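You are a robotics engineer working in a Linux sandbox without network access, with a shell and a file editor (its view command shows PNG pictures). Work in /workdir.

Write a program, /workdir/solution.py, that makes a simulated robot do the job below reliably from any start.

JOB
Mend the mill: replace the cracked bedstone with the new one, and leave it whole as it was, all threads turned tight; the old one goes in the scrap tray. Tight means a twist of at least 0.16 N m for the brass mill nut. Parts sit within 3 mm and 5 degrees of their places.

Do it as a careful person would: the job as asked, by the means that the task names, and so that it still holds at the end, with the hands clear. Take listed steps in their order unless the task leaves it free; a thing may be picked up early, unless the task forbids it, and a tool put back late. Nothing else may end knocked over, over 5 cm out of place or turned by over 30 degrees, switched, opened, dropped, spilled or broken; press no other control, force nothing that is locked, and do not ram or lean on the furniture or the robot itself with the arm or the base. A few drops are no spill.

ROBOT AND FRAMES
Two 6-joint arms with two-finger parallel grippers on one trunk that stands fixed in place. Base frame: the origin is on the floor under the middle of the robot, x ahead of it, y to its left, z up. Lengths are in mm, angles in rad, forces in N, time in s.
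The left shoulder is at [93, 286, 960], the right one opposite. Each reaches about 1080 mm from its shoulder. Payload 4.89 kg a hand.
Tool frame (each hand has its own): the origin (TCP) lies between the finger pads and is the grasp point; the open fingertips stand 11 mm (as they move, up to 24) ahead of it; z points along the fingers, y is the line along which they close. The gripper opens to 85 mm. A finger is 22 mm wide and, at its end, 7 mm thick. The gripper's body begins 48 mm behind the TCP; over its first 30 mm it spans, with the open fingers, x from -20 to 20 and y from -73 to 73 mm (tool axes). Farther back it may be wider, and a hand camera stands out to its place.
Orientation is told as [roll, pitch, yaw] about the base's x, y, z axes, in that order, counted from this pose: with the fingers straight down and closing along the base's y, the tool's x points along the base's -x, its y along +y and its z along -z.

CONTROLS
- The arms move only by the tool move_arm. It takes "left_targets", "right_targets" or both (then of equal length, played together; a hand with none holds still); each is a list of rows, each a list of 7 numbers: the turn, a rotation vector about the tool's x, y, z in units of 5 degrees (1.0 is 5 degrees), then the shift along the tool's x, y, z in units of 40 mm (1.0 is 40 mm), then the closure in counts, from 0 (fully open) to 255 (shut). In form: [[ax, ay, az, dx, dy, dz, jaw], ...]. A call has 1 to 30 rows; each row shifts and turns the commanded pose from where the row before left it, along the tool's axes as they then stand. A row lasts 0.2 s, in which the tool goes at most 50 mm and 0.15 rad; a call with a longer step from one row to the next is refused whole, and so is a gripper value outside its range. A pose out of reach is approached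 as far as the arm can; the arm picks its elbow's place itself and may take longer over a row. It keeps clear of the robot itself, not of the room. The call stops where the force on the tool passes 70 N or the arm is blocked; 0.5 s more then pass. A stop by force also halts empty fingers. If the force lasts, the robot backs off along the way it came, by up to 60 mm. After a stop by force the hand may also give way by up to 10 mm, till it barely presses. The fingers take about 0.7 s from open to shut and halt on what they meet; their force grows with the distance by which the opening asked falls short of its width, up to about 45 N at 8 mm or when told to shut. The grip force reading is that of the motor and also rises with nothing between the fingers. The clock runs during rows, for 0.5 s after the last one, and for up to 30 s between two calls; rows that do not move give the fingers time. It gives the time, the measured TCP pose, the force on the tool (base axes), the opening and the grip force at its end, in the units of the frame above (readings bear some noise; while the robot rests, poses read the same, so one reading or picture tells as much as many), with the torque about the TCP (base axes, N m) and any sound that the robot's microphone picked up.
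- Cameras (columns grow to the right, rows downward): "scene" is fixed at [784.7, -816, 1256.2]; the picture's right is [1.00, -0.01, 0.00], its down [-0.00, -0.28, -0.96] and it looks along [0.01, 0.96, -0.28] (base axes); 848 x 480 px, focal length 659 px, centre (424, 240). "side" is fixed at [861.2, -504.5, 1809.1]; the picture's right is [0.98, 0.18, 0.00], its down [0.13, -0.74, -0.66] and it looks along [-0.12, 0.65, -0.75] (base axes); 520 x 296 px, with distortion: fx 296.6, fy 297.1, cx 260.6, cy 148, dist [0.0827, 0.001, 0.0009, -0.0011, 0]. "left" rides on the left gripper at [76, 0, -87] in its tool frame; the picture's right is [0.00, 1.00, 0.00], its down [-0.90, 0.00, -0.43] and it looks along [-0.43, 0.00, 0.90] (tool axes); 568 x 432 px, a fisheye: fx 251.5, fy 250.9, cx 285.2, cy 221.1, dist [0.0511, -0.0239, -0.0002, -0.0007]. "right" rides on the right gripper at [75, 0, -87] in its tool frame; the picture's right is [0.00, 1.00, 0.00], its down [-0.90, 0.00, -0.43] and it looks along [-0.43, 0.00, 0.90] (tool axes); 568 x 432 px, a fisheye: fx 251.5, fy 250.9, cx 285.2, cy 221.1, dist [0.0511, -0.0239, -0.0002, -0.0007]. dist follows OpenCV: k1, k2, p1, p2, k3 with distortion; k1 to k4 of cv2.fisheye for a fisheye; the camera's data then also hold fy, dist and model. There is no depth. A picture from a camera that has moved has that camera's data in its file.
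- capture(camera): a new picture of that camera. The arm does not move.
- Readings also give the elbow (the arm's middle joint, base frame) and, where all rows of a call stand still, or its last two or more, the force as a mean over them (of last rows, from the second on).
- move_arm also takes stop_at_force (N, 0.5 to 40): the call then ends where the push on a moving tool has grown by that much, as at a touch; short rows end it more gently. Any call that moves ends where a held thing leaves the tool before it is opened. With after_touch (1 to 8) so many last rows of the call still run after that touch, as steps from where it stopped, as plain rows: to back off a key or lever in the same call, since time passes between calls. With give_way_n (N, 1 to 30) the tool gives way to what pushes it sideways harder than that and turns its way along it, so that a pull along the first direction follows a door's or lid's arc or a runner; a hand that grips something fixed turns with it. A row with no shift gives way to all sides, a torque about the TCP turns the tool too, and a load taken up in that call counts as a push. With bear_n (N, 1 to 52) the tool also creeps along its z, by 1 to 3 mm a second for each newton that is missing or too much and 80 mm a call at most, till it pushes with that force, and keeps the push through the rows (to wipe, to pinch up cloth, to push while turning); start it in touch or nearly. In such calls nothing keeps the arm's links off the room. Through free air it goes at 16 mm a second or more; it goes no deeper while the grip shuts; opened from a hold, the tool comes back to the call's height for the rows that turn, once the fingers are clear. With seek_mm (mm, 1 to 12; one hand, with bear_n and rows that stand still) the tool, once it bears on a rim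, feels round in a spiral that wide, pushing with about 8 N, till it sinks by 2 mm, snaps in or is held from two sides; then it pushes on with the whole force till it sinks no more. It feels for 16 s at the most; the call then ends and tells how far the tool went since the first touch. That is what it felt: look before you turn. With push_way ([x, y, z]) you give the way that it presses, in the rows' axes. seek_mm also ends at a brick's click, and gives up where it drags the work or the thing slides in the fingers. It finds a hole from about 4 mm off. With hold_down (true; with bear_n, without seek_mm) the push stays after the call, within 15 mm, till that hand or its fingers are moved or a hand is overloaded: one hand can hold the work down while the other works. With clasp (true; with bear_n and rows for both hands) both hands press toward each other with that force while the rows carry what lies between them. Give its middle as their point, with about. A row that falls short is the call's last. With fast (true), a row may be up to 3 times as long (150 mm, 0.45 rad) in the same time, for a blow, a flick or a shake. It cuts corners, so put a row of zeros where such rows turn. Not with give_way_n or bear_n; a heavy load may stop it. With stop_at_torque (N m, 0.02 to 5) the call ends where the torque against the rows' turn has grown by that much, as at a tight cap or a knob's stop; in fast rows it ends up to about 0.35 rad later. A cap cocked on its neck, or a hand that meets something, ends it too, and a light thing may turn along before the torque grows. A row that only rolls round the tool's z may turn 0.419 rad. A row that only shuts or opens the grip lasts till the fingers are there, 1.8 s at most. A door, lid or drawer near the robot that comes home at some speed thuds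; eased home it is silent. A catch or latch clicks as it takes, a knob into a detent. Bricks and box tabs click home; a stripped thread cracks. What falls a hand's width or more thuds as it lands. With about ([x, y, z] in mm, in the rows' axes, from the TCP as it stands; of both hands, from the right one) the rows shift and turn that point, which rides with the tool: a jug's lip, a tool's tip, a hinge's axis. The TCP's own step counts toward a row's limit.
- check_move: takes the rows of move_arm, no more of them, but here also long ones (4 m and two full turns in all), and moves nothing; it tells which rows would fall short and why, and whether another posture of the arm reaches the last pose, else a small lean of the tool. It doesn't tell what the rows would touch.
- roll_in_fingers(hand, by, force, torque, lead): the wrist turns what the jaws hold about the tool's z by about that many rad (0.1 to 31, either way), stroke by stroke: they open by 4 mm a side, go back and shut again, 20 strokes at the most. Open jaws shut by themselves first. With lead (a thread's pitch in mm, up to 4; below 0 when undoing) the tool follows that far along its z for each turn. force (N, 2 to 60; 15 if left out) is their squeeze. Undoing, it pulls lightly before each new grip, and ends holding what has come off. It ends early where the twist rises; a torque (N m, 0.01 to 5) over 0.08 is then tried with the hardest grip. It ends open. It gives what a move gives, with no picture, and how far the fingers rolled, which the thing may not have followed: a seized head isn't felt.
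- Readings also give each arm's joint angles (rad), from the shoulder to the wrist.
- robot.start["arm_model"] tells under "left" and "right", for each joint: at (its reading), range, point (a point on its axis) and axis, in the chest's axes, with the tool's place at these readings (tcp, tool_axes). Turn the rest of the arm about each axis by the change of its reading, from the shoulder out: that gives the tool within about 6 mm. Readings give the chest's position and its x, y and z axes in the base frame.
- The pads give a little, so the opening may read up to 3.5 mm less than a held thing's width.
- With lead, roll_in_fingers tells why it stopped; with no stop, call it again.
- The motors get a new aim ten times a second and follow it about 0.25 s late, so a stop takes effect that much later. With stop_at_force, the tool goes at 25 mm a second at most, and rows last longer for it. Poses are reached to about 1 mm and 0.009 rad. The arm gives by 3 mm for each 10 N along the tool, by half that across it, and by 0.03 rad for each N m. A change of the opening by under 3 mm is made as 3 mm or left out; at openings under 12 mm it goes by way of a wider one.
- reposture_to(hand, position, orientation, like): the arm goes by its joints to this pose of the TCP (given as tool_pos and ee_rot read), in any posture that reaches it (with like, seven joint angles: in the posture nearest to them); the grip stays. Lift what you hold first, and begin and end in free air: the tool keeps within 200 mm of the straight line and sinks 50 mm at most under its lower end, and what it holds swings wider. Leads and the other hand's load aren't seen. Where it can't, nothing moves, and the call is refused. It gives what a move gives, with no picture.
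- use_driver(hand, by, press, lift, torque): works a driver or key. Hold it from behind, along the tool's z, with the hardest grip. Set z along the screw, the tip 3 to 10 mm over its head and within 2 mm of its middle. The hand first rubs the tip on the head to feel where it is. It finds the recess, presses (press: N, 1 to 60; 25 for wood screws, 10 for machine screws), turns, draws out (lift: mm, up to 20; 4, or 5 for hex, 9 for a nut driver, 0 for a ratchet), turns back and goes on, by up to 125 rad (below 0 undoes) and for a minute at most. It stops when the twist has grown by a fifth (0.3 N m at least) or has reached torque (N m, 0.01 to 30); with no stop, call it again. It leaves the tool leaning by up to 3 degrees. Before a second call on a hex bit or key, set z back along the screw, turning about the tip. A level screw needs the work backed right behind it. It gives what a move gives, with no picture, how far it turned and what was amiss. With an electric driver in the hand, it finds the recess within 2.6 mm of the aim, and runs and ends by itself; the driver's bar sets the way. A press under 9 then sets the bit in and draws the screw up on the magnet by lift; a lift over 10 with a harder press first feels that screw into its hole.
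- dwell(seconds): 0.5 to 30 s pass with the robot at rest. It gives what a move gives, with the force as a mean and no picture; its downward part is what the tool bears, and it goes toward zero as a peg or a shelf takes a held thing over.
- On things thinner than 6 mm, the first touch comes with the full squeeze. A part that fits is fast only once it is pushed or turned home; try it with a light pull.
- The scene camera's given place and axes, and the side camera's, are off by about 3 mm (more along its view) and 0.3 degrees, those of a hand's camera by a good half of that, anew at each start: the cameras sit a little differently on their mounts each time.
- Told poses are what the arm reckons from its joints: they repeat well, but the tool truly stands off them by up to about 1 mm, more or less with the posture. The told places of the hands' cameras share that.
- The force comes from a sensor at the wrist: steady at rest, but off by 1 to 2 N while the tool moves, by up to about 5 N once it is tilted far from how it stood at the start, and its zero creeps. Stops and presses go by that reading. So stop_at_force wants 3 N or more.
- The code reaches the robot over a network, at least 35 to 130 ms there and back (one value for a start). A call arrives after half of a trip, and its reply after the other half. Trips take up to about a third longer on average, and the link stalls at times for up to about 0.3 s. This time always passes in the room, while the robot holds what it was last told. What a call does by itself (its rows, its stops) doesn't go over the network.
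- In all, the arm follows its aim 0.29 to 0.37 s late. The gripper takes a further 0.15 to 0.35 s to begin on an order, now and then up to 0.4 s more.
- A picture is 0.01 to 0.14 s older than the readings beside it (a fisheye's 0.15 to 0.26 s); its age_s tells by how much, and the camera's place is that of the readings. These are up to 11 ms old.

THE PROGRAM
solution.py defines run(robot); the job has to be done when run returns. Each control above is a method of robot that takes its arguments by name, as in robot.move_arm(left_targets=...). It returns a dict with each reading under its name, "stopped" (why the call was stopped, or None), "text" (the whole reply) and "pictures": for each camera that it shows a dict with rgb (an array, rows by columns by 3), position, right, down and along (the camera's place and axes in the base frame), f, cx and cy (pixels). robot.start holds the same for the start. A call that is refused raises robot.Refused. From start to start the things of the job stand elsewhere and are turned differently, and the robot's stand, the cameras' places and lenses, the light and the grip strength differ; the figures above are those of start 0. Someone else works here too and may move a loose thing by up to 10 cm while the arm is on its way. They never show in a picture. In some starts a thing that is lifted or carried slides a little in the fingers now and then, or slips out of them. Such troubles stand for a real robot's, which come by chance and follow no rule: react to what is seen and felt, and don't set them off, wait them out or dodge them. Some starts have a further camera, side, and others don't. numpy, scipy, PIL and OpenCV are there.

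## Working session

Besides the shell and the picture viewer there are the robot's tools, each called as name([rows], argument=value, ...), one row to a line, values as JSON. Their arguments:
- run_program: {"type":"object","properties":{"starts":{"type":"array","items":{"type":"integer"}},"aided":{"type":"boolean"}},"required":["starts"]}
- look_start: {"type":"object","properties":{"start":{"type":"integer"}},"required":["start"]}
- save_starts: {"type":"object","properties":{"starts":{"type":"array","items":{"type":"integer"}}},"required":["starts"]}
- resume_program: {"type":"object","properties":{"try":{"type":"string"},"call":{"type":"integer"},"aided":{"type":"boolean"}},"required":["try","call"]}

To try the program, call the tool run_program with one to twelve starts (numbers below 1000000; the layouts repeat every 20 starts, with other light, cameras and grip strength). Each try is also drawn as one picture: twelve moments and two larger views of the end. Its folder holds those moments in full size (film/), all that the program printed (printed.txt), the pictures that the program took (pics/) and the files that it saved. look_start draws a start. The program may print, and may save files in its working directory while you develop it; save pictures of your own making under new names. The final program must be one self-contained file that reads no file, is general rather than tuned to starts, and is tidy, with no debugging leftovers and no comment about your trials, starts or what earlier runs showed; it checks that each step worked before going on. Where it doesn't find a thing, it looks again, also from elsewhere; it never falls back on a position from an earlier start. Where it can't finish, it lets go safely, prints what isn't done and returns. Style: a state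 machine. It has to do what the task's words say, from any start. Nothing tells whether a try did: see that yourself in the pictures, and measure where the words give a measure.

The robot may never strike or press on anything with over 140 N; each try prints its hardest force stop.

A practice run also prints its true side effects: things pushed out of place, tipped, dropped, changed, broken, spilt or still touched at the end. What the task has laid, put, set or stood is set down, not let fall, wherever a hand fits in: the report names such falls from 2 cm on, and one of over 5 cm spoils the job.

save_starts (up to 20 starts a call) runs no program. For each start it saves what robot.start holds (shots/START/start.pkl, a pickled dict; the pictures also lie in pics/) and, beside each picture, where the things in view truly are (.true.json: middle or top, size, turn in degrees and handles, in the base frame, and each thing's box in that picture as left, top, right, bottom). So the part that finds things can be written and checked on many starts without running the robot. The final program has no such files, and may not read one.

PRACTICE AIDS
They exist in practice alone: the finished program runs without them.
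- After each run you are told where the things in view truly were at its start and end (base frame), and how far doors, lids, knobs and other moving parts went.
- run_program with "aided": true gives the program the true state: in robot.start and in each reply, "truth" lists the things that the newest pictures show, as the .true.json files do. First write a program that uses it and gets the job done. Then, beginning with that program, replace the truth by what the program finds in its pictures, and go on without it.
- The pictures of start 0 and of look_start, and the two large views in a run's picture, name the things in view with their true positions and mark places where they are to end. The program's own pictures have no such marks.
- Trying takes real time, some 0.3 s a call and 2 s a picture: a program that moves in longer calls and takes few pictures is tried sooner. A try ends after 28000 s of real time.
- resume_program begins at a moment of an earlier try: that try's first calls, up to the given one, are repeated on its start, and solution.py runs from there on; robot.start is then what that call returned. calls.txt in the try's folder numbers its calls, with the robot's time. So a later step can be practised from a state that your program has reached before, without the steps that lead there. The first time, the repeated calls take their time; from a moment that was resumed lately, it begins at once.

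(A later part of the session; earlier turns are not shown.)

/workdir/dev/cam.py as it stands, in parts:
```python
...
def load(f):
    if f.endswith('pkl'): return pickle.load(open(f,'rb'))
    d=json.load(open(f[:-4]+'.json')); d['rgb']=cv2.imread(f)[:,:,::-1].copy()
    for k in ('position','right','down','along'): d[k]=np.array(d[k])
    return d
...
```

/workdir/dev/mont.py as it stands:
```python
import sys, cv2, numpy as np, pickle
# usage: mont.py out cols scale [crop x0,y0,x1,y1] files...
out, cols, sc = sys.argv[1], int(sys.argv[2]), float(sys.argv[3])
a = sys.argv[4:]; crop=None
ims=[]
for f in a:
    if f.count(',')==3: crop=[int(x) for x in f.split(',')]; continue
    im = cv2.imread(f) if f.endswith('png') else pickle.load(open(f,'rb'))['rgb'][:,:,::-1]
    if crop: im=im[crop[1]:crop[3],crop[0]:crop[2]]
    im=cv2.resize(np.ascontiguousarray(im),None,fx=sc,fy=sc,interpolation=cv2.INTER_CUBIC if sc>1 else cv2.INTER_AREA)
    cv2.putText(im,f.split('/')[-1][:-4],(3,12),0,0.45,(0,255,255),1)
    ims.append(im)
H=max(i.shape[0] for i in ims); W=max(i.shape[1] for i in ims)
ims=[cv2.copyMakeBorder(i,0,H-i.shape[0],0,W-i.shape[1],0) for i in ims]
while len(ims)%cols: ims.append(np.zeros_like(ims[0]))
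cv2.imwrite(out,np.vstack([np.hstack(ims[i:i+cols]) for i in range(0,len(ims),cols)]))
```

```bash
cd /workdir && cat dev/src/50_hand.py && cat dev/src/60_job.py
```

```text
# ---------------------------------------------------------------- moving a hand

TRAVEL_HEIGHT = 240.0   # of the TCP over the bench: hand and part then clear the mill
REST_HEIGHT = 400.0
ROW_SHIFT = 45.0
ROW_TURN = 0.135
ROW_ROLL = 0.41
SQUEEZE = 10.0          # how much narrower than the part the fingers are asked to close
SIDEWAYS_GIVE = 0.15    # mm for each newton


class Hand:
    """One gripper with its camera."""

    def __init__(self, robot, name):
        self.robot, self.name, self.arm = robot, name, Arm(name, robot.start)
        self.readings = robot.start
        self.mount = np.zeros(6)
        self.width = FULL_OPENING
        self.level = NOMINAL_BENCH

    def read(self, name):
        return np.array(self.readings[f"{self.name}_{name}"], float)

    @property
    def axes(self):
        return Rotation.from_euler("xyz", self.read("ee_rot")).as_matrix() @ np.diag([-1.0, 1.0, -1.0])

    @property
    def pose(self):
        point, (_, across, fingers) = self.read("tool_pos"), self.axes.T
        azimuth = float(self.arm.unwind(point, math.atan2(-across[0], across[1])))
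        return Pose(point, azimuth, math.atan2(fingers @ heading(azimuth), -fingers[2]))

    def holds(self, shape):
        return -5.0 < self.read("opening") - 2 * shape.radius < 3.0 and self.read("grip_force") > 10

    def row(self, turn=(0, 0, 0), shift=(0, 0, 0)):
        closure = 255 * (1 - np.clip(self.width / FULL_OPENING, 0, 1))
        return np.r_[np.divide(turn, math.radians(5)), np.divide(shift, 40), closure].tolist()

    def play(self, rows, **options):
        """Run the rows; tells whether a stop that was asked for ended them."""
        for first in range(0, len(rows), 30):
            try:
                self.readings = self.robot.move_arm(**{f"{self.name}_targets": rows[first:first + 30]}, **options)
            except self.robot.Refused as refusal:
                raise Trouble(f"a move was refused: {refusal}") from refusal
            if self.readings["stopped"]:
                if not options:
                    raise Trouble(f"the {self.name} hand was stopped: {self.readings['stopped']}")
                return True
        return False

    def rows_through(self, poses, step):
        start, axes, rows = self.pose, self.axes, []
        point = start.point
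        for goal in poses:
            turn = math.hypot(goal.azimuth - start.azimuth, goal.lean - start.lean)
            count = math.ceil(max(np.linalg.norm(goal.point - start.point) / step, turn / ROW_TURN, 1))
            for share in np.arange(1, count + 1) / count:
                pose = start.towards(goal, share)
                rows.append(self.row(Rotation.from_matrix(axes.T @ pose.axes).as_rotvec(), (pose.point - point) @ axes))
                point, axes = pose.point, pose.axes
            start = goal
        return rows

    def move(self, *poses):
        """Go straight from pose to pose through free air."""
        self.play(self.rows_through(poses, ROW_SHIFT))

    def settle(self, pose):
        """Take out what is left of the way to the pose, and come to rest there."""
        self.play(self.rows_through([pose], ROW_SHIFT) + [self.row()])

    def feel(self, pose, step, force):
        """Go slowly to the pose; tells whether something was touched on the way."""
        return self.play(self.rows_through([pose], step), stop_at_force=force)

    def nudge(self, shift):
        self.play([self.row(shift=shift @ self.axes)])

    def travel(self, goal):
        """Go to the pose; unless it is near, by way of a height that clears the mill."""
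        here, height = self.pose, self.level + TRAVEL_HEIGHT
        near = apart(here.point, goal.point) < 12 and abs(goal.azimuth - here.azimuth) + abs(goal.lean - here.lean) < 0.25
        raised = [self.arm.within_reach(pose.at_height(height)) for pose in (here, goal) if pose.point[2] < height - 5]
        self.move(*([] if near else raised), goal)
        self.settle(goal)

    def rest(self):
        """Draw back to the arm's own side of the robot."""
        place = np.r_[self.arm.root[:2] + [360, 0], self.level + REST_HEIGHT]
        if np.linalg.norm(self.pose.point - place) > 10:
            self.travel(Pose(place, 0.0))

    def set_width(self, width):
        self.width = width
        self.play([self.row()])

    def grip(self, shape):
        """Close on a part; tells whether it is between the fingers."""
        self.set_width(2 * shape.radius - SQUEEZE)
        return self.holds(shape)

    def give_way(self, unloaded):
        """Shift along a sideways force that has come since the `unloaded` reading."""
        push = (self.read("wrist_force") - unloaded) * [1, 1, 0]
        if np.linalg.norm(push) > 2.5:
            self.nudge(SIDEWAYS_GIVE * push)

    def roll_to(self, twist, pace=ROW_ROLL, pitch=0.0, **options):
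        """Roll the upright hand to this twist from its radial azimuth, following a right-handed thread's pitch."""
        pose = self.pose
        angle = pose.azimuth - self.arm.radial(pose.point) - twist
        count = math.ceil(abs(angle) / pace + 1e-6)
        return self.play([self.row((0, 0, angle / count), (0, 0, angle / count * pitch / math.tau))] * count, **options)

    def seek(self, span):
        """Press down lightly and feel round for the hole."""
        self.play([self.row()] * 3, bear_n=8, seek_mm=span, push_way=(-UP @ self.axes).tolist())

    def view(self, picture):
        view = View(picture)
        view.remount(self.mount)
        view.cover([self.read("tool_pos") + body @ self.axes.T for body in hand_bodies(float(self.read("opening")))])
        return view

    def look(self):
        return self.view(self.robot.capture(camera=self.name)["pictures"][self.name])


# ---------------------------------------------------------------- the job

# Views of the mill, as (turn from the radial azimuth, TCP ahead, TCP to the left, TCP height, lean).
SURVEY = [(1.05, 20, 110, 300, 0.0), (0.0, -6, 0, 210, STONE_LEAN), (0.0, 50, 0, 300, 0.0),
          (-1.05, 20, -110, 300, 0.0), (-2.7, 0, 0, 215, 0.0)]
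SURE = 0.38             # least quality of a match that is believed
MOVED_SPAN = 130.0
TIGHT_TORQUE = 0.25
MOST_STROKES = 12
MOST_TROUBLES = 12


class State(Enum):
    SURVEY = auto()
    CHOOSE = auto()
    APPROACH = auto()
    GRIP = auto()
    UNSCREW = auto()
    LIFT = auto()
    LAY_DOWN = auto()
    THREAD_ON = auto()
    SCREW = auto()
    INSPECT = auto()
    RECOVER = auto()
    GIVE_UP = auto()
    DONE = auto()


class Job:
    """The state machine: each state is the method of its name, which returns the next state."""

    def __init__(self, robot):
        self.robot = robot
        self.hands = {name: Hand(robot, name) for name in ("left", "right")}
        self.hand = self.bench = self.planner = self.errand = None
        self.carried = None     # the part in the hand, as (shape, its yaw past the hand's azimuth)
        self.seat_yaws = {}
        self.nut_tight = True
        self.troubles = 0

    def run(self):
        state = State.SURVEY
        while state is not State.DONE:
            try:
                state = getattr(self, state.name.lower())()
            except Trouble as trouble:
                print(f"{state.name.lower()}: {trouble}")
                self.troubles += 1
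                if state is State.GIVE_UP:
                    return
                state = State.RECOVER if self.troubles < MOST_TROUBLES else State.GIVE_UP

    # ------------------------------------------------------------ looking

    def use(self, arm):
        """Work with this arm's hand from now on; the other one makes room."""
        self.hand = self.hands[arm.name]
        for hand in self.hands.values():
            if hand is not self.hand:
                hand.rest()

    def look_from(self, centre, turn, ahead, left, height, lean):
        arm = self.hand.arm
        azimuth = float(arm.radial(centre)) + turn
        place = centre + ahead * heading(azimuth) + left * heading(azimuth + math.pi / 2) + height * UP
        self.hand.travel(arm.within_reach(Pose(place, azimuth, lean)))
        return self.hand.look()

    def look_around(self, shape, centre, span, views=()):
        """Find a thing in these views, or else from new ones over `centre` and round it."""
        found = locate(views, shape, centre, span) if views else None
        stands = [np.zeros(3), *ring(min(span / 2, 220), 0.0, 4)]
        for stand, turn in itertools.product(stands, (1.05, -1.05)):
            if found and found.quality > SURE:
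                break
            found = locate([self.look_from(centre + stand, turn, 60, 0, 300, 0.0)], shape, centre, span)
        if not found or found.quality <= SURE:
            raise Trouble(f"the {shape.name} is nowhere to be seen")
        return found

    def in_hand(self):
        """The carried part, where it is if it hasn't slid in the fingers."""
        shape, turn = self.carried
        pose = self.hand.pose
        return Thing(shape, pose.point + PADS_AHEAD * pose.axes[:, 2] - shape.grip * UP, pose.azimuth + turn)

    def has_moved(self, shape, tolerance):
        """Look at a thing from here and note its place; tells whether that isn't where it was thought to be."""
        known, view = self.bench.things[shape], self.hand.look()
        if self.carried:
            view.cover(self.in_hand().bodies())
        found = align([view], known)
        if found.quality < SURE + 0.1:
            wider = locate([view], shape, known.base, MOVED_SPAN)
            found = wider if wider and wider.quality > found.quality else found
        if found.quality < SURE:
            self.bench.note(self.look_around(shape, known.base, 2 * MOVED_SPAN))
            return True
        moved = apart(found.base, known.base) > tolerance or abs(wrap(found.yaw - known.yaw)) > 0.2
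        if moved or shape is not MILL:
            self.bench.note(found)
        return moved

    def hover(self, plan, rise, watched):
        """Stand over the planned hold, planning anew until the watched thing is seen where the plan has it."""
        for _ in range(5):
            hold = plan()
            if not math.isfinite(hold.strain):
                raise Trouble(f"there is no room to hold the {hold.shape.name}")
            self.hand.travel(hold.pose.shifted(rise * UP))
            if not watched or not self.has_moved(watched, 5.0):
                return hold
        raise Trouble(f"the {watched.name} is never where it was last seen")

    def gauge_nut(self, mill):
        """The height of the nut's top, felt with shut fingers."""
        hand = self.hand
        top = replace(hand.pose, point=mill.base + (NUT.seat + NUT.height + fingertip(0)) * UP, lean=0.0)
        hand.width = 0.0
        hand.move(top.shifted(25 * UP))
        hand.set_width(0.0)
        hand.feel(top.shifted(7 * UP), 5, 4)
        touched = hand.feel(top.shifted(-8 * UP), 1.5, 4)
        height = hand.pose.point[2] - fingertip(0) + 0.7
        hand.move(top.shifted(25 * UP))
        if not touched:
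            raise Trouble("the nut isn't there to be felt")
        return height

    # ------------------------------------------------------------ the states

    def survey(self):
        """Find the mill, trim the hand's camera on it, and map the bench."""
        pictures = self.robot.start["pictures"]
        views = [View(pictures["scene"]), *(Hand(self.robot, name).view(pictures[name]) for name in self.hands)]
        for guess in mill_candidates(views, NOMINAL_BENCH):
            main, other = sorted((hand.arm for hand in self.hands.values()), key=lambda arm: apart(arm.root, guess))
            self.use(main)
            views = [self.look_from(guess, *SURVEY[0])]
            mill = locate(views, MILL, guess, 2 * MOVED_SPAN)
            if mill and mill.quality > SURE:
                break
        else:
            raise Trouble("the mill is nowhere to be seen")
        views += [self.look_from(mill.base, *stand) for stand in SURVEY[1:]]
        if align(views[-1:], mill, step=3.0).quality < SURE:
            raise Trouble("the mill isn't where it was first seen")
        _, mill = calibrate(views, mill, 10.0)
        level = self.gauge_nut(mill) - NUT.seat - NUT.height
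        self.hand.mount, mill = calibrate(views, Thing(MILL, np.r_[mill.base[:2], level]), 0.3)
        for hand in self.hands.values():
            hand.level = level
        yaw = crank_yaw(views, mill).yaw
        self.seat_yaws = {shape: yaw for shape in WORN_STACK}
        things = [mill, *(Thing(shape, mill.base + shape.seat * UP, yaw) for shape in WORN_STACK)]
        del views[1]
        things += [self.look_around(shape, mill.base, span, views) for shape, span in ((NEW_STONE, 480), (TRAY, 600))]
        self.bench = Bench(views, things)
        self.planner = Planner(self.bench, main, other)
        return State.CHOOSE

    def choose(self):
        self.errand = self.planner.next_errand()
        if not self.errand:
            return State.INSPECT
        self.use(self.errand.arm)
        return State.APPROACH

    def approach(self):
        """Bring the open fingers round the part."""
        hand, errand, shape = self.hand, self.errand, self.errand.shape
        on_mill = shape in self.bench.stack
        hand.width = wide_for(shape)
        rise = CLEAR_OF_MILL + 15 - shape.seat if on_mill else HOVER
        hold = self.hover(lambda: self.planner.pick(hand.arm, shape, errand.lean), rise, MILL if on_mill else shape)
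        thing = self.bench.things[shape]
        if shape is CRANK:
            hold = replace(hold, azimuth=hold.azimuth + wrap(2 * (thing.yaw - hold.azimuth)) / 2)
        pose = replace(hold, base=thing.base).pose
        hand.settle(pose.shifted(rise * UP))
        if hand.feel(pose, 5, 6):
            raise Trouble(f"the fingers met something on their way to the {shape.name}")
        hand.settle(pose)
        return State.UNSCREW if on_mill and shape is NUT else State.GRIP

    def grip(self):
        shape = self.errand.shape
        if not self.hand.grip(shape):
            raise Trouble(f"the {shape.name} isn't between the fingers")
        return State.LIFT

    def unscrew(self):
        """Undo the nut stroke by stroke, with a light pull, until it comes away."""
        hand = self.hand
        self.nut_tight = False
        for _ in range(MOST_STROKES):
            hand.roll_to(-ROLL_RANGE)
            unloaded = hand.read("wrist_force")
            if not hand.grip(NUT):
                raise Trouble("the nut isn't between the fingers")
            hand.give_way(unloaded)
            hand.nudge(0.8 * UP)
            hand.roll_to(ROLL_RANGE, pitch=THREAD_PITCH)
            hand.nudge(1.4 * UP)
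            if unloaded[2] - hand.read("wrist_force")[2] < 2.5:
                return State.LIFT
            hand.nudge(-2.2 * UP)
            hand.set_width(wide_for(NUT) - 6)
        raise Trouble("the nut doesn't come off")

    def lift(self):
        """Raise the part, off the spindle if it is on it."""
        hand, shape = self.hand, self.errand.shape
        thing = self.bench.things[shape]
        rise = CLEAR_OF_MILL - shape.seat if shape in self.bench.stack else HOVER
        height, unloaded = hand.pose.point[2] + rise, hand.read("wrist_force")
        for _ in range(4):
            if not hand.feel(hand.pose.at_height(height), 5, 8) or not hand.holds(shape):
                break
            hand.give_way(unloaded)
        else:
            raise Trouble(f"the {shape.name} sticks")
        if not hand.holds(shape):
            raise Trouble(f"the {shape.name} slipped from the fingers")
        self.carried = shape, thing.yaw - hand.pose.azimuth
        self.bench.take(shape)
        return State.THREAD_ON if self.errand.goal is Goal.MILL else State.LAY_DOWN

    def release(self, thing):
        """Let go of the part where it now stands, and draw the hand up."""
        hand = self.hand
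        hand.set_width(wide_for(thing.shape))
        self.carried = None
        self.bench.note(thing)
        on_mill = thing.shape in self.bench.stack
        hand.move(hand.pose.shifted((CLEAR_OF_MILL + 15 - thing.shape.seat if on_mill else HOVER) * UP))

    def lay_down(self):
        """Stand the part in the tray or on clear wood."""
        hand, errand, (shape, turn) = self.hand, self.errand, self.carried
        if errand.goal is Goal.TRAY:
            hold = self.hover(lambda: self.planner.scrap(hand.arm, errand.lean), HOVER, TRAY)
            hold = self.planner.best_hold(hand.arm, shape, errand.lean, hold.base, np.array([hold.azimuth]))
        else:
            hold = self.hover(lambda: self.planner.park(hand.arm, shape, errand.lean, errand.heir, turn), HOVER, None)
        touched = hand.feel(hold.pose.shifted(8 * UP), 5, 4) or hand.feel(hold.pose.shifted(-10 * UP), 2, 4)
        if not hand.holds(shape):
            raise Trouble(f"the {shape.name} slipped from the fingers")
        if not touched or hand.pose.point[2] - hold.pose.point[2] > 12:
            raise Trouble(f"the {shape.name} doesn't come down where it should")
        thing = self.in_hand()
        self.release(replace(thing, base=np.r_[thing.base[:2], hold.base[2]]))
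        return State.CHOOSE

    def thread_on(self):
        """Lower the part over the spindle onto its seat."""
        hand, (shape, turn) = self.hand, self.carried

        def plan():
            azimuths = np.array([self.seat_yaws[CRANK] - turn]) if shape is CRANK else None
            return self.planner.best_hold(hand.arm, shape, shape.lean, self.bench.seat(shape), azimuths)

        seated = self.hover(plan, CLEAR_OF_MILL - shape.seat, MILL).pose
        tip = SPINDLE_TOP - shape.seat
        home = tip - 3.5 if shape is NUT else 5.0
        hand.feel(seated.shifted((tip + 5) * UP), 5, 4)
        for _ in range(5):
            touched = hand.feel(hand.pose.at_height(seated.point[2] - 8), 2.5, 4)
            if not hand.holds(shape):
                raise Trouble(f"the {shape.name} slipped from the fingers")
            if touched and hand.pose.point[2] - seated.point[2] < home:
                break
            hand.seek(6)
        else:
            raise Trouble(f"the {shape.name} doesn't go down the spindle")
        self.bench.stack.append(shape)
        thing = Thing(shape, self.bench.seat(shape), hand.pose.azimuth + turn)
        if shape is NUT:
            self.carried = None
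            self.bench.note(thing)
            return State.SCREW
        self.release(thing)
        return State.CHOOSE

    def screw(self):
        """Run the nut down its thread and tighten it."""
        hand = self.hand
        for _ in range(MOST_STROKES):
            hand.nudge(-0.7 * UP)
            snug = hand.roll_to(-ROLL_RANGE, pace=0.19, pitch=THREAD_PITCH, stop_at_torque=0.08)
            hand.nudge(0.7 * UP)
            hand.set_width(wide_for(NUT) - 6)
            hand.roll_to(0.0 if snug else ROLL_RANGE)
            unloaded, idle = hand.read("wrist_force"), hand.read("ft_torque")[2]
            if not hand.grip(NUT):
                raise Trouble("the nut isn't between the fingers")
            hand.give_way(unloaded)
            for twist in np.arange(1, 25) * -0.05 if snug else ():
                hand.roll_to(twist)
                if hand.read("ft_torque")[2] - idle > TIGHT_TORQUE:
                    self.nut_tight = True
                    self.release(self.bench.things[NUT])
                    return State.CHOOSE
        raise Trouble("the nut doesn't get tight")

    def inspect(self):
        """Check the finished mill, and draw the hands clear."""
        self.use(self.planner.main)
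        view = self.look_from(self.bench.mill.base, *SURVEY[2])
        print("crank", wrap(crank_yaw([view], self.bench.mill).yaw - self.seat_yaws[CRANK]))
        print("nut", self.gauge_nut(self.bench.mill) - self.bench.level - NUT.seat - NUT.height)
        self.hand.rest()
        print("The mill is mended and the cracked bedstone lies in the scrap tray.")
        return State.DONE

    def recover(self):
        hand = self.hand
        if not self.bench:
            return State.SURVEY
        if self.carried and hand.holds(self.carried[0]):
            hand.feel(hand.pose.at_height(hand.level + TRAVEL_HEIGHT), 5, 10)
            self.errand = replace(self.errand, goal=Goal.BENCH)
            return State.LAY_DOWN
        hand.set_width(wide_for(self.errand.shape))
        hand.feel(hand.pose.at_height(hand.level + TRAVEL_HEIGHT), 5, 10)
        if self.carried:
            shape, self.carried = self.carried[0], None
            self.bench.note(self.look_around(shape, np.r_[hand.pose.point[:2], hand.level], 400))
        return State.CHOOSE

    def give_up(self):
        print("Not done.")
        return State.DONE


def run(robot):
    Job(robot).run()
```

```bash
cd /workdir && ls runs | tail -40 && cat dev/wrap.py && cat dev/vt.py && cat dev/sm.py
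```

```text
002_start0
003_start2
003_start3
003_start5
004_start21
004_start24
004_start29
004_start30
004_start31
004_start32
004_start33
004_start35
004_start36
004_start37
004_start38
004_start39
005_start40
006_start41
006_start42
006_start43
006_start44
006_start45
006_start46
006_start47
006_start48
006_start49
006_start50
006_start51
006_start52


# ======== development wrapper (never in the final program)
import pickle as _pk, traceback as _tb
_LOG = []
class _Spy:
    def __init__(s, r): s._r = r; s.start = r.start; s.Refused = r.Refused; _pk.dump(dict(r.start), open('start.pkl', 'wb'))
    def __getattr__(s, n):
        f = getattr(s._r, n)
        def call(**k):
            rep = f(**k)
            _LOG.append(dict(kind='call', name=n, args=k, reply={a: b for a, b in rep.items() if a != 'pictures'}))
            return rep
        return call
def _plain(job):
    b = job.bench
    return dict(things={s.name: (t.base, t.yaw, t.quality) for s, t in b.things.items()} if b else {}, carried=job.carried and (job.carried[0].name, job.carried[1]),
                errand=job.errand and (job.errand.arm.name, job.errand.shape.name, job.errand.lean, job.errand.goal.name), mounts={n: h.mount for n, h in job.hands.items()}, hand=job.hand and job.hand.name)
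def _trace(name):
    f = getattr(Job, name)
    def g(job, *a, **k):
        _LOG.append(dict(kind='state', name=name, **_plain(job)))
        try: return f(job, *a, **k)
        except Trouble as e:
            _LOG.append(dict(kind='trouble', name=name, text=str(e), **_plain(job))); raise
    setattr(Job, name, g)
for _s in State:
    if hasattr(Job, _s.name.lower()): _trace(_s.name.lower())
def run(robot):
    job = Job(_Spy(robot))
    try: job.run()
    except Exception: print(_tb.format_exc()[-700:])
    finally:
        _LOG.append(dict(kind='state', name='end', **_plain(job))); _pk.dump(_LOG, open('log.pkl', 'wb'))
import sys,glob,time,pickle,json; sys.path.insert(0,'/workdir/dev')
from cam import load
exec(''.join(open(f).read() for f in sorted(glob.glob('/workdir/dev/src/[1-6]*.py'))))
np.set_printoptions(precision=1,suppress=True,linewidth=200)
TD=np.diag([-1.0,1,-1])
def mkview(c,st=None,h=None):
    v=View(c); st=st or c.get('state')
    if c.get('model')=='fisheye':
        if h is None: h=min(('left','right'),key=lambda h:np.linalg.norm(c['position']-np.array(st[h+'_tool_pos'])))
        p=np.array(st[h+'_tool_pos']); R=Rotation.from_euler('xyz',st[h+'_ee_rot']).as_matrix()@TD
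        v.cover([p+b@R.T for b in hand_bodies(max(0,st[h+'_opening']))]); v.p,v.R,v.opening=p,R,st[h+'_opening']
    return v
def truth(c): return {t['name']:t for t in c['truth']}
def base(t): return np.array(t['centre'][:2]+[t['foot_top_z'][0]],float)
def draw(v,things,sc=1):
    im=cv2.resize(np.ascontiguousarray(v.picture['rgb'][:,:,::-1]),None,fx=sc,fy=sc,interpolation=cv2.INTER_CUBIC)
    for t in things:
        if t is None: continue
        for P,_,_ in t.outline(v.eye):
            for u in v.project(P): cv2.circle(im,tuple(((u+.5)*sc-.5).round().astype(int).tolist()),1,(255,0,255),-1)
    return im
# sm.py PREFIX...: what happened in each try
import sys,pickle,glob,numpy as np,math
from lg import *
from scipy.spatial.transform import Rotation as Rot
def cen(t): return np.array(t.get('centre',t.get('top')),float)
for f in [g for p in sys.argv[1:] for g in sorted(glob.glob('/workdir/runs/%s*/log.pkl'%p))]:
    L=pickle.load(open(f,'rb')); n=0; last={}; first={}; out=[]; ref=None; st=part=hand=None; seeks=[]; rep=None; held=False; done=set()
    for e in L:
        if e['kind']!='call':
            st=e['name']; part=ME[e['errand'][1]] if e['errand'] else None; hand=e['hand']
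            if e['kind']=='trouble': out.append('!%d %s [%s]'%(n,e['text'][:46],ts(last[part]) if part in last else ''))
            if e['kind']=='state' and st=='lift': ref=None; held=True
            if e['kind']=='state' and st in('choose','screw','approach'): held=False
            continue
        n+=1; r=e['reply']; T=tr(r)
        if 'seek_mm' in e['args']: seeks.append(part)
        if r.get('stopped') and 'left the tool' in r['stopped']: out.append('SLIP %d %s %s z%.0f'%(n,st,part,r[hand+'_tool_pos'][2])); held=False
        for k,t in T.items():
            first.setdefault(k,t)
            if k in last and k!=part and (np.linalg.norm(cen(t)-cen(last[k]))>3.5) and k not in done or (k==part and st=='approach' and k in last and np.linalg.norm(cen(t)-cen(last[k]))>3.5):
                out.append('MOVED %d (%s %s) %s %s -> %s'%(n,st,part,k,ts(last[k]),ts(t)))
            last[k]=t
        if e['name']=='move_arm' and hand and part in T:
            if hand+'_tool_pos' in r:
                p=np.array(r[hand+'_tool_pos']); az=r[hand+'_ee_rot'][2]; R=Rot.from_euler('z',az).as_matrix()
                rel=np.r_[(cen(T[part])-p)@R,T[part]['tilt'],(T[part]['yaw']-math.degrees(az)+180)%360-180]
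                if held and r[hand+'_grip_force']>10:
                    if ref is None: ref=prev if prev is not None else rel
                    d=rel-ref; d[4]=(d[4]+180)%360-180
                    if np.linalg.norm(d[:3])>2.2 or abs(d[3])>2.5: out.append('slide %d %s %s z%.0f d=%s'%(n,st,part,p[2],','.join('%.0f'%x for x in d))); ref=rel
                prev=rel
        elif e['name']=='move_arm': prev=None
    m=cen(last['mill']) if 'mill' in last else None
    print(f.split('/')[-2],'calls',n,'seeks',','.join(seeks),'crank %+.0f'%((last['crk']['yaw']-first['crk']['yaw']+180)%360-180) if 'crk' in last else '')
    for o in out[:14]: print('    ',o)
```

```bash
cd /workdir && python3 dev/sm.py 006 2>&1 | cut -c1-260 | head -90; ls runs/006_start48; cat runs/006_start48/printed.txt | tail -30
```

```text
006_start41 calls 289 seeks new crank +88
     slide 107 lay_down crk z857 d=-5,0,8,4,1
     !107 the crank doesn't come down where it should [886,270,856 y50 t8]
     slide 112 lay_down crk z853 d=-0,-0,1,3,0
     !112 the crank doesn't come down where it should [886,270,853 y50 t11]
     !117 the crank doesn't come down where it should [885,270,853 y50 t13]
     slide 122 lay_down crk z851 d=-2,1,2,4,0
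     !122 the crank doesn't come down where it should [884,269,853 y50 t15]
     !127 the crank doesn't come down where it should [885,269,853 y50 t17]
     slide 132 lay_down crk z849 d=-1,0,2,4,1
     !132 the crank doesn't come down where it should [883,268,853 y51 t19]
     slide 137 lay_down crk z848 d=-2,1,2,4,1
     !137 the crank doesn't come down where it should [882,267,854 y51 t23]
     slide 142 lay_down crk z847 d=-2,0,0,3,0
     !142 the crank doesn't come down where it should [881,266,853 y52 t26]
006_start42 calls 336 seeks new crank +0
     !38 the nut sticks [687,222,964 y-104 t0]
     slide 105 lay_down crk z828 d=-0,0,2,-4,0
     SLIP 173 lift new z894
     !173 the new bedstone slipped from the fingers [775,105,811 y-10 t0]
006_start43 calls 322 seeks new,run,hop,col crank -1
     slide 97 lay_down crk z828 d=-1,1,3,-4,0
006_start44 calls 503 seeks  crank -90
     MOVED 27 (approach new) new 927,211,811 y15 t0 -> 877,236,811 y12 t0
     !29 the new bedstone isn't between the fingers [877,236,811 y12 t0]
     slide 123 lay_down crk z827 d=1,-0,2,-4,1
     !183 the mill is never where it was last seen [732,234,873 y-120 t0]
     !215 the mill is never where it was last seen [732,234,873 y-120 t0]
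     !247 the mill is never where it was last seen [732,234,873 y-120 t0]
     !279 the mill is never where it was last seen [732,234,873 y-120 t0]
     !311 the mill is never where it was last seen [732,234,873 y-120 t0]
     !343 the mill is never where it was last seen [732,234,873 y-120 t0]
     !375 the mill is never where it was last seen [732,234,873 y-120 t0]
     !407 the mill is never where it was last seen [732,234,873 y-120 t0]
     !439 the mill is never where it was last seen [732,234,873 y-120 t0]
     !471 the mill is never where it was last seen [732,234,873 y-120 t0]
     !503 the mill is never where it was last seen [732,234,873 y-120 t0]
006_start45 calls 338 seeks new,run,col crank +0
     !39 the nut sticks [745,305,964 y-67 t0]
     slide 107 lay_down crk z827 d=-0,-0,2,-4,0
     MOVED 254 (approach nut) nut 653,418,808 y-121 t0 -> 745,426,808 y-116 t0
     !256 the nut isn't between the fingers [745,426,808 y-116 t0]
006_start46 calls 326 seeks new,run,col,crk,nut crank -1
     slide 78 lay_down nut z897 d=2,-1,0,0,-0
     slide 94 lay_down crk z828 d=-2,-1,3,-4,0
     slide 238 thread_on crk z1001 d=2,1,-1,2,-0
006_start47 calls 330 seeks new,new,run,run,hop,col,crk crank -1
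     !58 the nut sticks [752,278,967 y174 t0]
     slide 105 lay_down crk z827 d=-0,-1,2,-4,0
     SLIP 318 screw nut z995
     !318 the left hand was stopped: stopped in row 1 (l [752,278,963 y-108 t0]
006_start48 calls 171 seeks  crank +21
     slide 77 lay_down nut z898 d=-1,2,0,0,-1
     SLIP 91 lay_down crk z977
     !91 the left hand was stopped: stopped in row 17 ( [606,457,833 y-56 t84]
     slide 121 lay_down hop z862 d=-0,-0,0,6,6
     !121 the hopper doesn't come down where it should [635,449,837 y-58 t6]
     !126 the hopper doesn't come down where it should [635,449,837 y-58 t6]
     !131 the hopper doesn't come down where it should [635,449,837 y-58 t6]
     !136 the hopper doesn't come down where it should [634,449,837 y-58 t6]
     !141 the hopper doesn't come down where it should [635,449,837 y-58 t6]
     slide 142 recover hop z1012 d=3,1,0,3,0
     !146 the hopper doesn't come down where it should [637,450,837 y-59 t10]
     !151 the hopper doesn't come down where it should [636,450,837 y-59 t10]
     !156 the hopper doesn't come down where it should [638,450,837 y-58 t9]
     !161 the hopper doesn't come down where it should [638,450,837 y-58 t9]
006_start49 calls 332 seeks new,run,hop,col crank +0
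     slide 95 lay_down crk z827 d=1,-1,3,-4,-1
     MOVED 177 (approach run) run 647,396,811 y-95 t0 -> 698,398,811 y-92 t0
     !179 the runner stone isn't between the fingers [698,398,811 y-92 t0]
006_start50 calls 339 seeks new,new,col,crk,crk crank -1
     slide 78 lay_down nut z898 d=0,0,-3,0,-1
     SLIP 94 lay_down crk z873
     !94 the crank slipped from the fingers [869,284,822 y-1 t0]
     SLIP 185 lift run z886
     !185 the runner stone slipped from the fingers [606,436,811 y-53 t0]
006_start51 calls 362 seeks new,run,run,hop,col,crk,nut,nut,nut,nut,nut,nut crank +0
     slide 93 lay_down crk z837 d=0,-0,-1,3,0
     slide 94 lay_down crk z828 d=-2,-0,4,-7,1
     slide 257 thread_on nut z1010 d=1,1,-4,0,-0
     !270 the nut doesn't go down the spindle [813,132,970 y-146 t0]
     SLIP 272 lay_down nut z898
     !272 the left hand was stopped: stopped in row 9 (l [675,132,810 y-154 t6]
006_start52 calls 316 seeks new,run,run,hop,col,crk crank -1
     slide 94 lay_down crk z827 d=1,0,2,-3,-1
     SLIP 133 lay_down run z895
     !133 the right hand was stopped: stopped in row 9 ( [557,-399,811 y-148 t0]
     slide 180 thread_on run z1008 d=-1,-0,-4,7,1
     slide 185 thread_on run z903 d=-0,0,0,-3,-0
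     slide 187 thread_on run z889 d=-0,-0,2,-4,-1
calls.txt
film
film.png
log.pkl
pics
printed.txt
solution.py
start.pkl
lay_down: the left hand was stopped: stopped in row 17 (left hand): the held thing left the tool; the commanded pose is now the measured one
lay_down: the hopper doesn't come down where it should
lay_down: the hopper doesn't come down where it should
lay_down: the hopper doesn't come down where it should
lay_down: the hopper doesn't come down where it should
lay_down: the hopper doesn't come down where it should
lay_down: the hopper doesn't come down where it should
lay_down: the hopper doesn't come down where it should
lay_down: the hopper doesn't come down where it should
lay_down: the hopper doesn't come down where it should
lay_down: the hopper doesn't come down where it should
lay_down: the hopper doesn't come down where it should
Not done.
```

```bash
cd /workdir && cat dev/lg.py && python3 dev/lg.py 006_start44 . 148 162 | cut -c1-200; ls runs/006_start44/pics | wc -l; ls runs/006_start44/pics | grep png | sed -n 1,200p | tr '\n' ' ' | cut -c1-1500
```

```text
# lg.py RUN [state-regex] [first last]: calls of a try, compactly
import sys,pickle,re,glob,numpy as np
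SH={'green mill':'mill','bedstone':'new','cracked bedstone':'old','red runner stone':'run','copper hopper':'hop','steel collar':'col','green crank':'crk','brass mill nut':'nut','scrap':'tray'}
ME={'mill':'mill','new bedstone':'new','cracked bedstone':'old','runner stone':'run','hopper':'hop','collar':'col','crank':'crk','nut':'nut','scrap tray':'tray'}
def folder(s): return sorted(glob.glob('/workdir/runs/*_start%s'%s))[-1] if s.isdigit() else glob.glob('/workdir/runs/%s*'%s)[0]
def tr(rep): return {SH[t['name']]:t for t in rep.get('truth') or [] if t['name'] in SH}
def ts(t): return '%s y%.0f t%s'%(','.join('%.0f'%x for x in t.get('centre',t.get('top'))),t['yaw'],t.get('tilt',''))
if __name__=='__main__':
    L=pickle.load(open(folder(sys.argv[1])+'/log.pkl','rb')); pat=sys.argv[2] if len(sys.argv)>2 else '.'
    lo,hi=(int(sys.argv[3]),int(sys.argv[4])) if len(sys.argv)>4 else (0,1e9); extra=sys.argv[5].split(',') if len(sys.argv)>5 else []
    n=0; tag=''; part=None
    for e in L:
        if e['kind']!='call':
            part=ME[e['errand'][1]] if e['errand'] else None
            if e['kind']=='state': tag=e['name']+' '+str(part)
            if re.search(pat,tag) and lo<=n+1<=hi: print('#',n+1,e['kind'],tag,e.get('text',''))
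            continue
        n+=1
        if not re.search(pat,tag) or not lo<=n<=hi: continue
        r=e['reply']; a=e['args']; T=tr(r); tt=' '.join(k+':'+ts(T[k]) for k in [part]+extra if k in T)
        if e['name']!='move_arm': print(n,e['name'],tt); continue
        h='left' if 'left_targets' in a else 'right'; rows=np.array(a[h+'_targets'])
        o=''.join(c for k,c in (('stop_at_force','F'),('stop_at_torque','T'),('seek_mm','S')) if k in a)
        print(n,'%d%s'%(len(rows),o),','.join('%.1f'%x for x in r[h+'_tool_pos']),'a%.2f'%r[h+'_ee_rot'][2],'F',','.join('%.0f'%x for x in r[h+'_wrist_force']),'T%.2f'%r[h+'_ft_torque'][2],'o%.1f/%.0f'%(r[h+'_opening'],r[h+'_grip_force']),(r['stopped'] or '')[:3]+(r['stopped'] or '').split(': ',1)[-1][:22],tt)
# 148 state lay_down hop 
148 7 855.3,249.6,913.4 a-0.35 F -0,0,-0 T-0.03 o53.7/35  hop:856,250,888 y-135 t0
149 2 854.7,250.5,911.8 a-0.35 F 0,1,-0 T-0.04 o53.7/35  hop:856,250,886 y-135 t0
150 13F 855.1,250.4,850.9 a-0.34 F 0,2,-0 T-0.01 o53.7/35  hop:856,250,825 y-135 t0
151 10F 855.1,250.4,842.7 a-0.34 F -0,1,1 T-0.01 o53.7/35 stothe force on the tool  hop:856,250,817 y-135 t0
152 1 855.1,250.3,842.7 a-0.34 F -0,1,-0 T-0.01 o70.0/0  hop:856,250,817 y-135 t0
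153 2 854.5,250.7,912.4 a-0.34 F 0,0,-0 T-0.04 o70.0/0  hop:856,250,817 y-135 t0
# 154 state choose hop 
# 154 state approach run 
154 10 725.7,234.0,1022.7 a-0.08 F -0,1,0 T-0.15 o72.8/0  run:732,234,873 y-120 t0
155 2 726.0,234.1,1022.7 a-0.07 F -1,2,0 T-0.19 o72.8/0  run:732,234,873 y-120 t0
156 capture run:732,234,873 y-120 t0
157 11 765.1,283.6,1099.6 a0.97 F 1,0,-1 T-0.04 o72.8/0  run:732,234,873 y-120 t0
158 2 764.7,283.5,1099.9 a0.98 F 0,0,0 T-0.02 o72.8/0  run:732,234,873 y-120 t0
159 capture run:732,234,873 y-120 t0
160 11 724.3,234.9,1023.4 a-0.08 F -0,1,1 T-0.13 o72.8/0  run:732,234,873 y-120 t0
161 2 724.9,234.6,1021.7 a-0.08 F -1,2,0 T-0.19 o72.8/0  run:732,234,873 y-120 t0
162 capture run:732,234,873 y-120 t0
252
000_left.png 000_right.png 000_scene.png 000_side.png 006_left.png 010_left.png 013_left.png 017_left.png 021_left.png 031_left.png 043_left.png 047_left.png 065_left.png 142_left.png 158_left.png 173_left.png 189_left.png 193_left.png 196_left.png 199_left.png 202_left.png 206_left.png 209_left.png 212_left.png 215_left.png 219_left.png 224_left.png 227_left.png 231_left.png 234_left.png 237_left.png 240_left.png 243_left.png 247_left.png 250_left.png 253_left.png 258_left.png 262_left.png 265_left.png 268_left.png 271_left.png 274_left.png 278_left.png 281_left.png 284_left.png 287_left.png 293_left.png 296_left.png 299_left.png 302_left.png 305_left.png 308_left.png 312_left.png 315_left.png 318_left.png 321_left.png 326_left.png 330_left.png 333_left.png 336_left.png 339_left.png 342_left.png 345_left.png 349_left.png 352_left.png 355_left.png 360_left.png 363_left.png 366_left.png 370_left.png 373_left.png 376_left.png 379_left.png 382_left.png 385_left.png 388_left.png 394_left.png 397_left.png 400_left.png 403_left.png 406_left.png 409_left.png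 412_left.png 416_left.png 419_left.png 422_left.png 427_left.png 430_left.png 433_left.png 436_left.png 440_left.png 443_left.png 446_left.png 449_left.png 452_left.png 455_left.png 460_left.png 464_left.png 467_left.png 470_left.png 473_left.png 476_left.png 479_left.png 482_left.png 485_left.png 488_left.png 494_left.png 497_left.png 500_left.png 503_left.png 506_left.png 509_left.png 512_left.png 515_left.png 519_left.png 522
```

```bash
cd /workdir && cat dev/cam.py | head -30; python3 dev/mont.py dev/v/m.png 2 1.3 runs/006_start44/pics/189_left.png runs/006_start44/pics/193_left.png
```

```text
import numpy as np, cv2, pickle, json
def load(f):
    if f.endswith('pkl'): return pickle.load(open(f,'rb'))
    d=json.load(open(f[:-4]+'.json')); d['rgb']=cv2.imread(f)[:,:,::-1].copy()
    for k in ('position','right','down','along'): d[k]=np.array(d[k])
    return d
def project(c, P):
    d=np.asarray(P,float)-c['position']
    x,y,z=d@c['right'],d@c['down'],d@c['along']
    m=c.get('model'); k=c.get('dist')
    if m=='fisheye':
        r=np.hypot(x,y)+1e-9; th=np.arctan2(r,z); t2=th*th
        s=th*(1+t2*(k[0]+t2*(k[1]+t2*(k[2]+t2*k[3]))))/r
        u,v=x*s,y*s
    else:
        u,v=x/z,y/z
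        if m=='radial':
            r2=u*u+v*v; g=1+r2*(k[0]+r2*(k[1]+r2*k[4]))
            u,v=u*g+2*k[2]*u*v+k[3]*(r2+2*u*u), v*g+k[2]*(r2+2*v*v)+2*k[3]*u*v
    return np.stack([c['cx']+c['f']*u, c['cy']+c.get('fy',c['f'])*v],-1)
def plane(c,o,ex,ey,xr,yr,s,grid=10,gamma=1.0):
    xs=np.arange(xr[0],xr[1],1/s); ys=np.arange(yr[1],yr[0],-1/s)
    P=np.array(o)+xs[None,:,None]*np.array(ex)+ys[:,None,None]*np.array(ey)
    uv=project(c,P).astype(np.float32)
    im=cv2.remap(np.ascontiguousarray(c['rgb'][:,:,::-1]),uv[...,0],uv[...,1],cv2.INTER_CUBIC)
    im=(255*(im/255.)**gamma).astype(np.uint8)
    if grid:
        for x in range(-(-xr[0]//grid)*grid,xr[1],grid):
            for y in range(-(-yr[0]//grid)*grid,yr[1],grid):
                cv2.circle(im,(int((x-xr[0])*s),int((yr[1]-y)*s)),1,(255,0,255),-1)
```

View /workdir/dev/v/m.png

```text
The path /workdir/dev/v/m.png does not exist. Please provide a valid path.
```

```bash
cd /workdir && cat dev/mont.py; ls; ls v | head
```

```text
import sys, cv2, numpy as np, pickle
# usage: mont.py out cols scale [crop x0,y0,x1,y1] files...
out, cols, sc = sys.argv[1], int(sys.argv[2]), float(sys.argv[3])
a = sys.argv[4:]; crop=None
ims=[]
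for f in a:
    if f.count(',')==3: crop=[int(x) for x in f.split(',')]; continue
    im = cv2.imread(f) if f.endswith('png') else pickle.load(open(f,'rb'))['rgb'][:,:,::-1]
    if crop: im=im[crop[1]:crop[3],crop[0]:crop[2]]
    im=cv2.resize(np.ascontiguousarray(im),None,fx=sc,fy=sc,interpolation=cv2.INTER_CUBIC if sc>1 else cv2.INTER_AREA)
    cv2.putText(im,f.split('/')[-1][:-4],(3,12),0,0.45,(0,255,255),1)
    ims.append(im)
H=max(i.shape[0] for i in ims); W=max(i.shape[1] for i in ims)
ims=[cv2.copyMakeBorder(i,0,H-i.shape[0],0,W-i.shape[1],0) for i in ims]
while len(ims)%cols: ims.append(np.zeros_like(ims[0]))
cv2.imwrite(out,np.vstack([np.hstack(ims[i:i+cols]) for i in range(0,len(ims),cols)]))
__pycache__
dev
pics
runs
shots
solution.py
start0
v
m.png
m2.png
scenes0.png
scenes1.png
scenes2.png
scenes3.png
scenes4.png
scenesB.png
z0.png
z1.png
```

```bash
cd /workdir && python3 dev/mont.py v/m.png 2 1.3 runs/006_start44/pics/189_left.png runs/006_start44/pics/193_left.png
```

```text
(no output)
```

View /workdir/v/m.png

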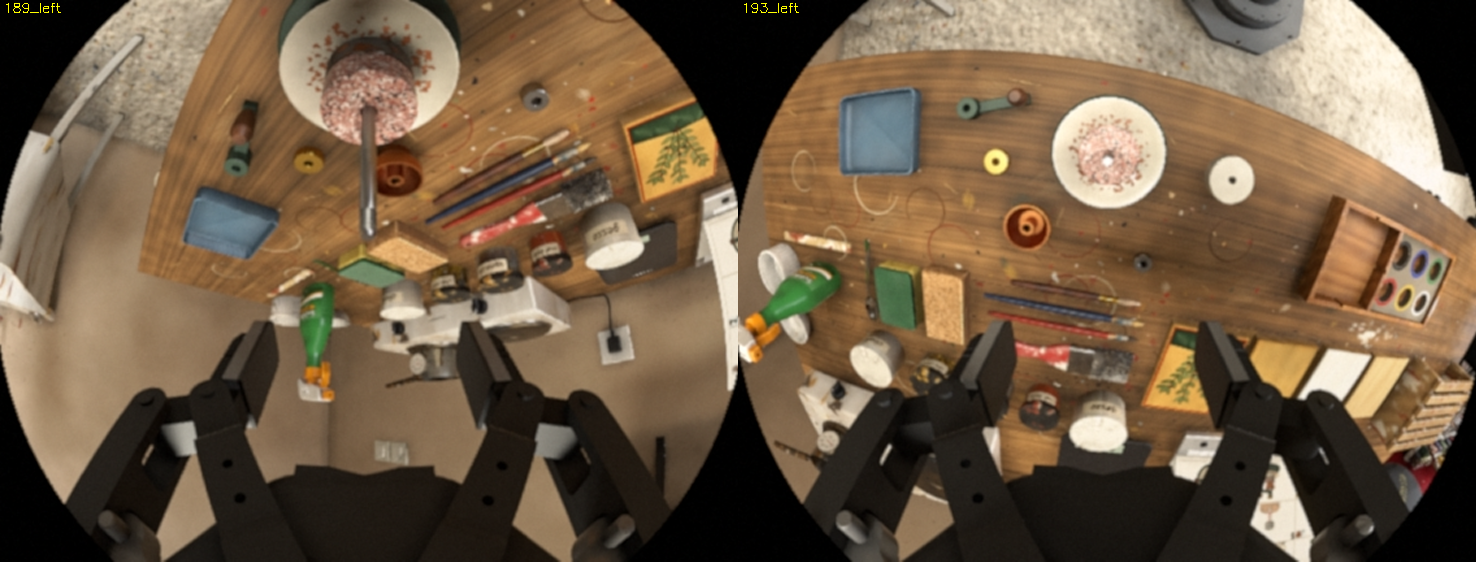

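```bash
cd /workdir && cat dev/t4.py; python3 -c "
import json;d=json.load(open('runs/006_start41/pics/006_left.json'));print(d.keys()); print({k:(v if k!='state' else list(v)) for k,v in d.items() if k!='truth'})" | cut -c1-900; ls runs/006_start41/pics | grep png | head -12
```

```text
from vt import *
ims=[]
for r in sorted(glob.glob('/workdir/runs/004_*')):
    st=pickle.load(open(r+'/start.pkl','rb'))
    cs=[load(f'{r}/{n}.pkl') for n in 'ACDE']; vs=[mkview(c) for c in cs]; th={}
    for c in cs: th.update(truth(c))
    m=base(th['green mill']); y=np.radians(th['green crank']['yaw'])
    tray=Thing(TRAY,np.array(th['scrap']['top'][:2]+[800.]),np.radians(th['scrap']['yaw']))
    things=[Thing(MILL,m),tray,Thing(NEW_STONE,base(th['bedstone']))]+[Thing(s,m+s.seat*UP,y) for s in WORN_STACK]
    t0=time.time(); B=Bench(vs,things); arms=[Arm(n,st) for n in ('left','right')]
    if m[1]<0: arms=arms[::-1]
    P=Planner(B,*arms)
    im=np.uint8(np.dstack([np.clip(B.clear_radius*3,0,200)+40*(B.clear_radius>0)]*2+[np.clip(B.clear_radius*3,0,100)+150*(B.clutter_gap==0)]))
    im=cv2.resize(np.ascontiguousarray(im.transpose(1,0,2)),None,fx=2,fy=2,interpolation=cv2.INTER_NEAREST)
    px=lambda p: tuple(((p[:2]-B.grid[0,0,:2])/2).round().astype(int).tolist())
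    def show(h,col):
        for ci,ri in zip(*h.arm.balls(h.pose,wide_for(h.shape))):
            if ci[2]-ri<880: cv2.circle(im,px(ci),int(ri/2),col,1)
    o=[r[-2:]]
    for k in range(20):
        e=P.next_errand()
        if e is None: break
        h=P.pick(e.arm,e.shape,e.lean); turn=B.things[e.shape].yaw-h.azimuth; B.take(e.shape)
        if e.shape is NEW_STONE: show(h,(0,200,255))
        if e.goal is Goal.MILL: B.note(Thing(e.shape,B.seat(e.shape),y)); B.stack.append(e.shape); o.append('%s>M%.0f'%(e.shape.name[:3],h.strain)); continue
        g=P.scrap(e.arm,e.lean) if e.goal is Goal.TRAY else P.park(e.arm,e.shape,e.lean,e.heir,turn)
        t=Thing(e.shape,g.base,g.azimuth+turn); B.note(t); o.append('%s%s%s>%s%.0f'%('*'*(e.arm is arms[1]),e.shape.name[:3],'' if e.lean==e.shape.lean else e.lean,e.goal.name[0],g.strain))
        if e.shape.lean: show(g,(255,0,255))
        for b,rr,hh in t.posts(): cv2.circle(im,px(b),int(rr/2),(0,130,0),-1)
    cv2.polylines(im,[cv2.convexHull(np.array([px(p) for p in tray.bodies()[0]]))],True,(255,0,0),2); cv2.circle(im,px(m),33,(0,80,0),-1); cv2.circle(im,px(things[2].base),14,(0,0,0),2)
    print(*o,'%.1fs'%(time.time()-t0)); ims.append(im[80:-80,80:-80][::-1])
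cv2.imwrite('/workdir/v/m.png',np.vstack([np.hstack(ims[i:i+4]) for i in range(0,12,4)]))
dict_keys(['position', 'right', 'down', 'along', 'f', 'cx', 'cy', 'fy', 'dist', 'model', 'age_s'])
{'position': [617.3, 256.6, 1187.4], 'right': [-0.8324, 0.5542, 0.0041], 'down': [0.5026, 0.7517, 0.427], 'along': [0.2336, 0.3575, -0.9042], 'f': 251.5, 'cx': 285.2, 'cy': 221.1, 'fy': 250.9, 'dist': [0.0511, -0.0239, -0.0002, -0.0007], 'model': 'fisheye', 'age_s': 0.2}
000_left.png
000_right.png
000_scene.png
000_side.png
006_left.png
010_left.png
013_left.png
017_left.png
021_left.png
031_left.png
050_left.png
125_left.png
```

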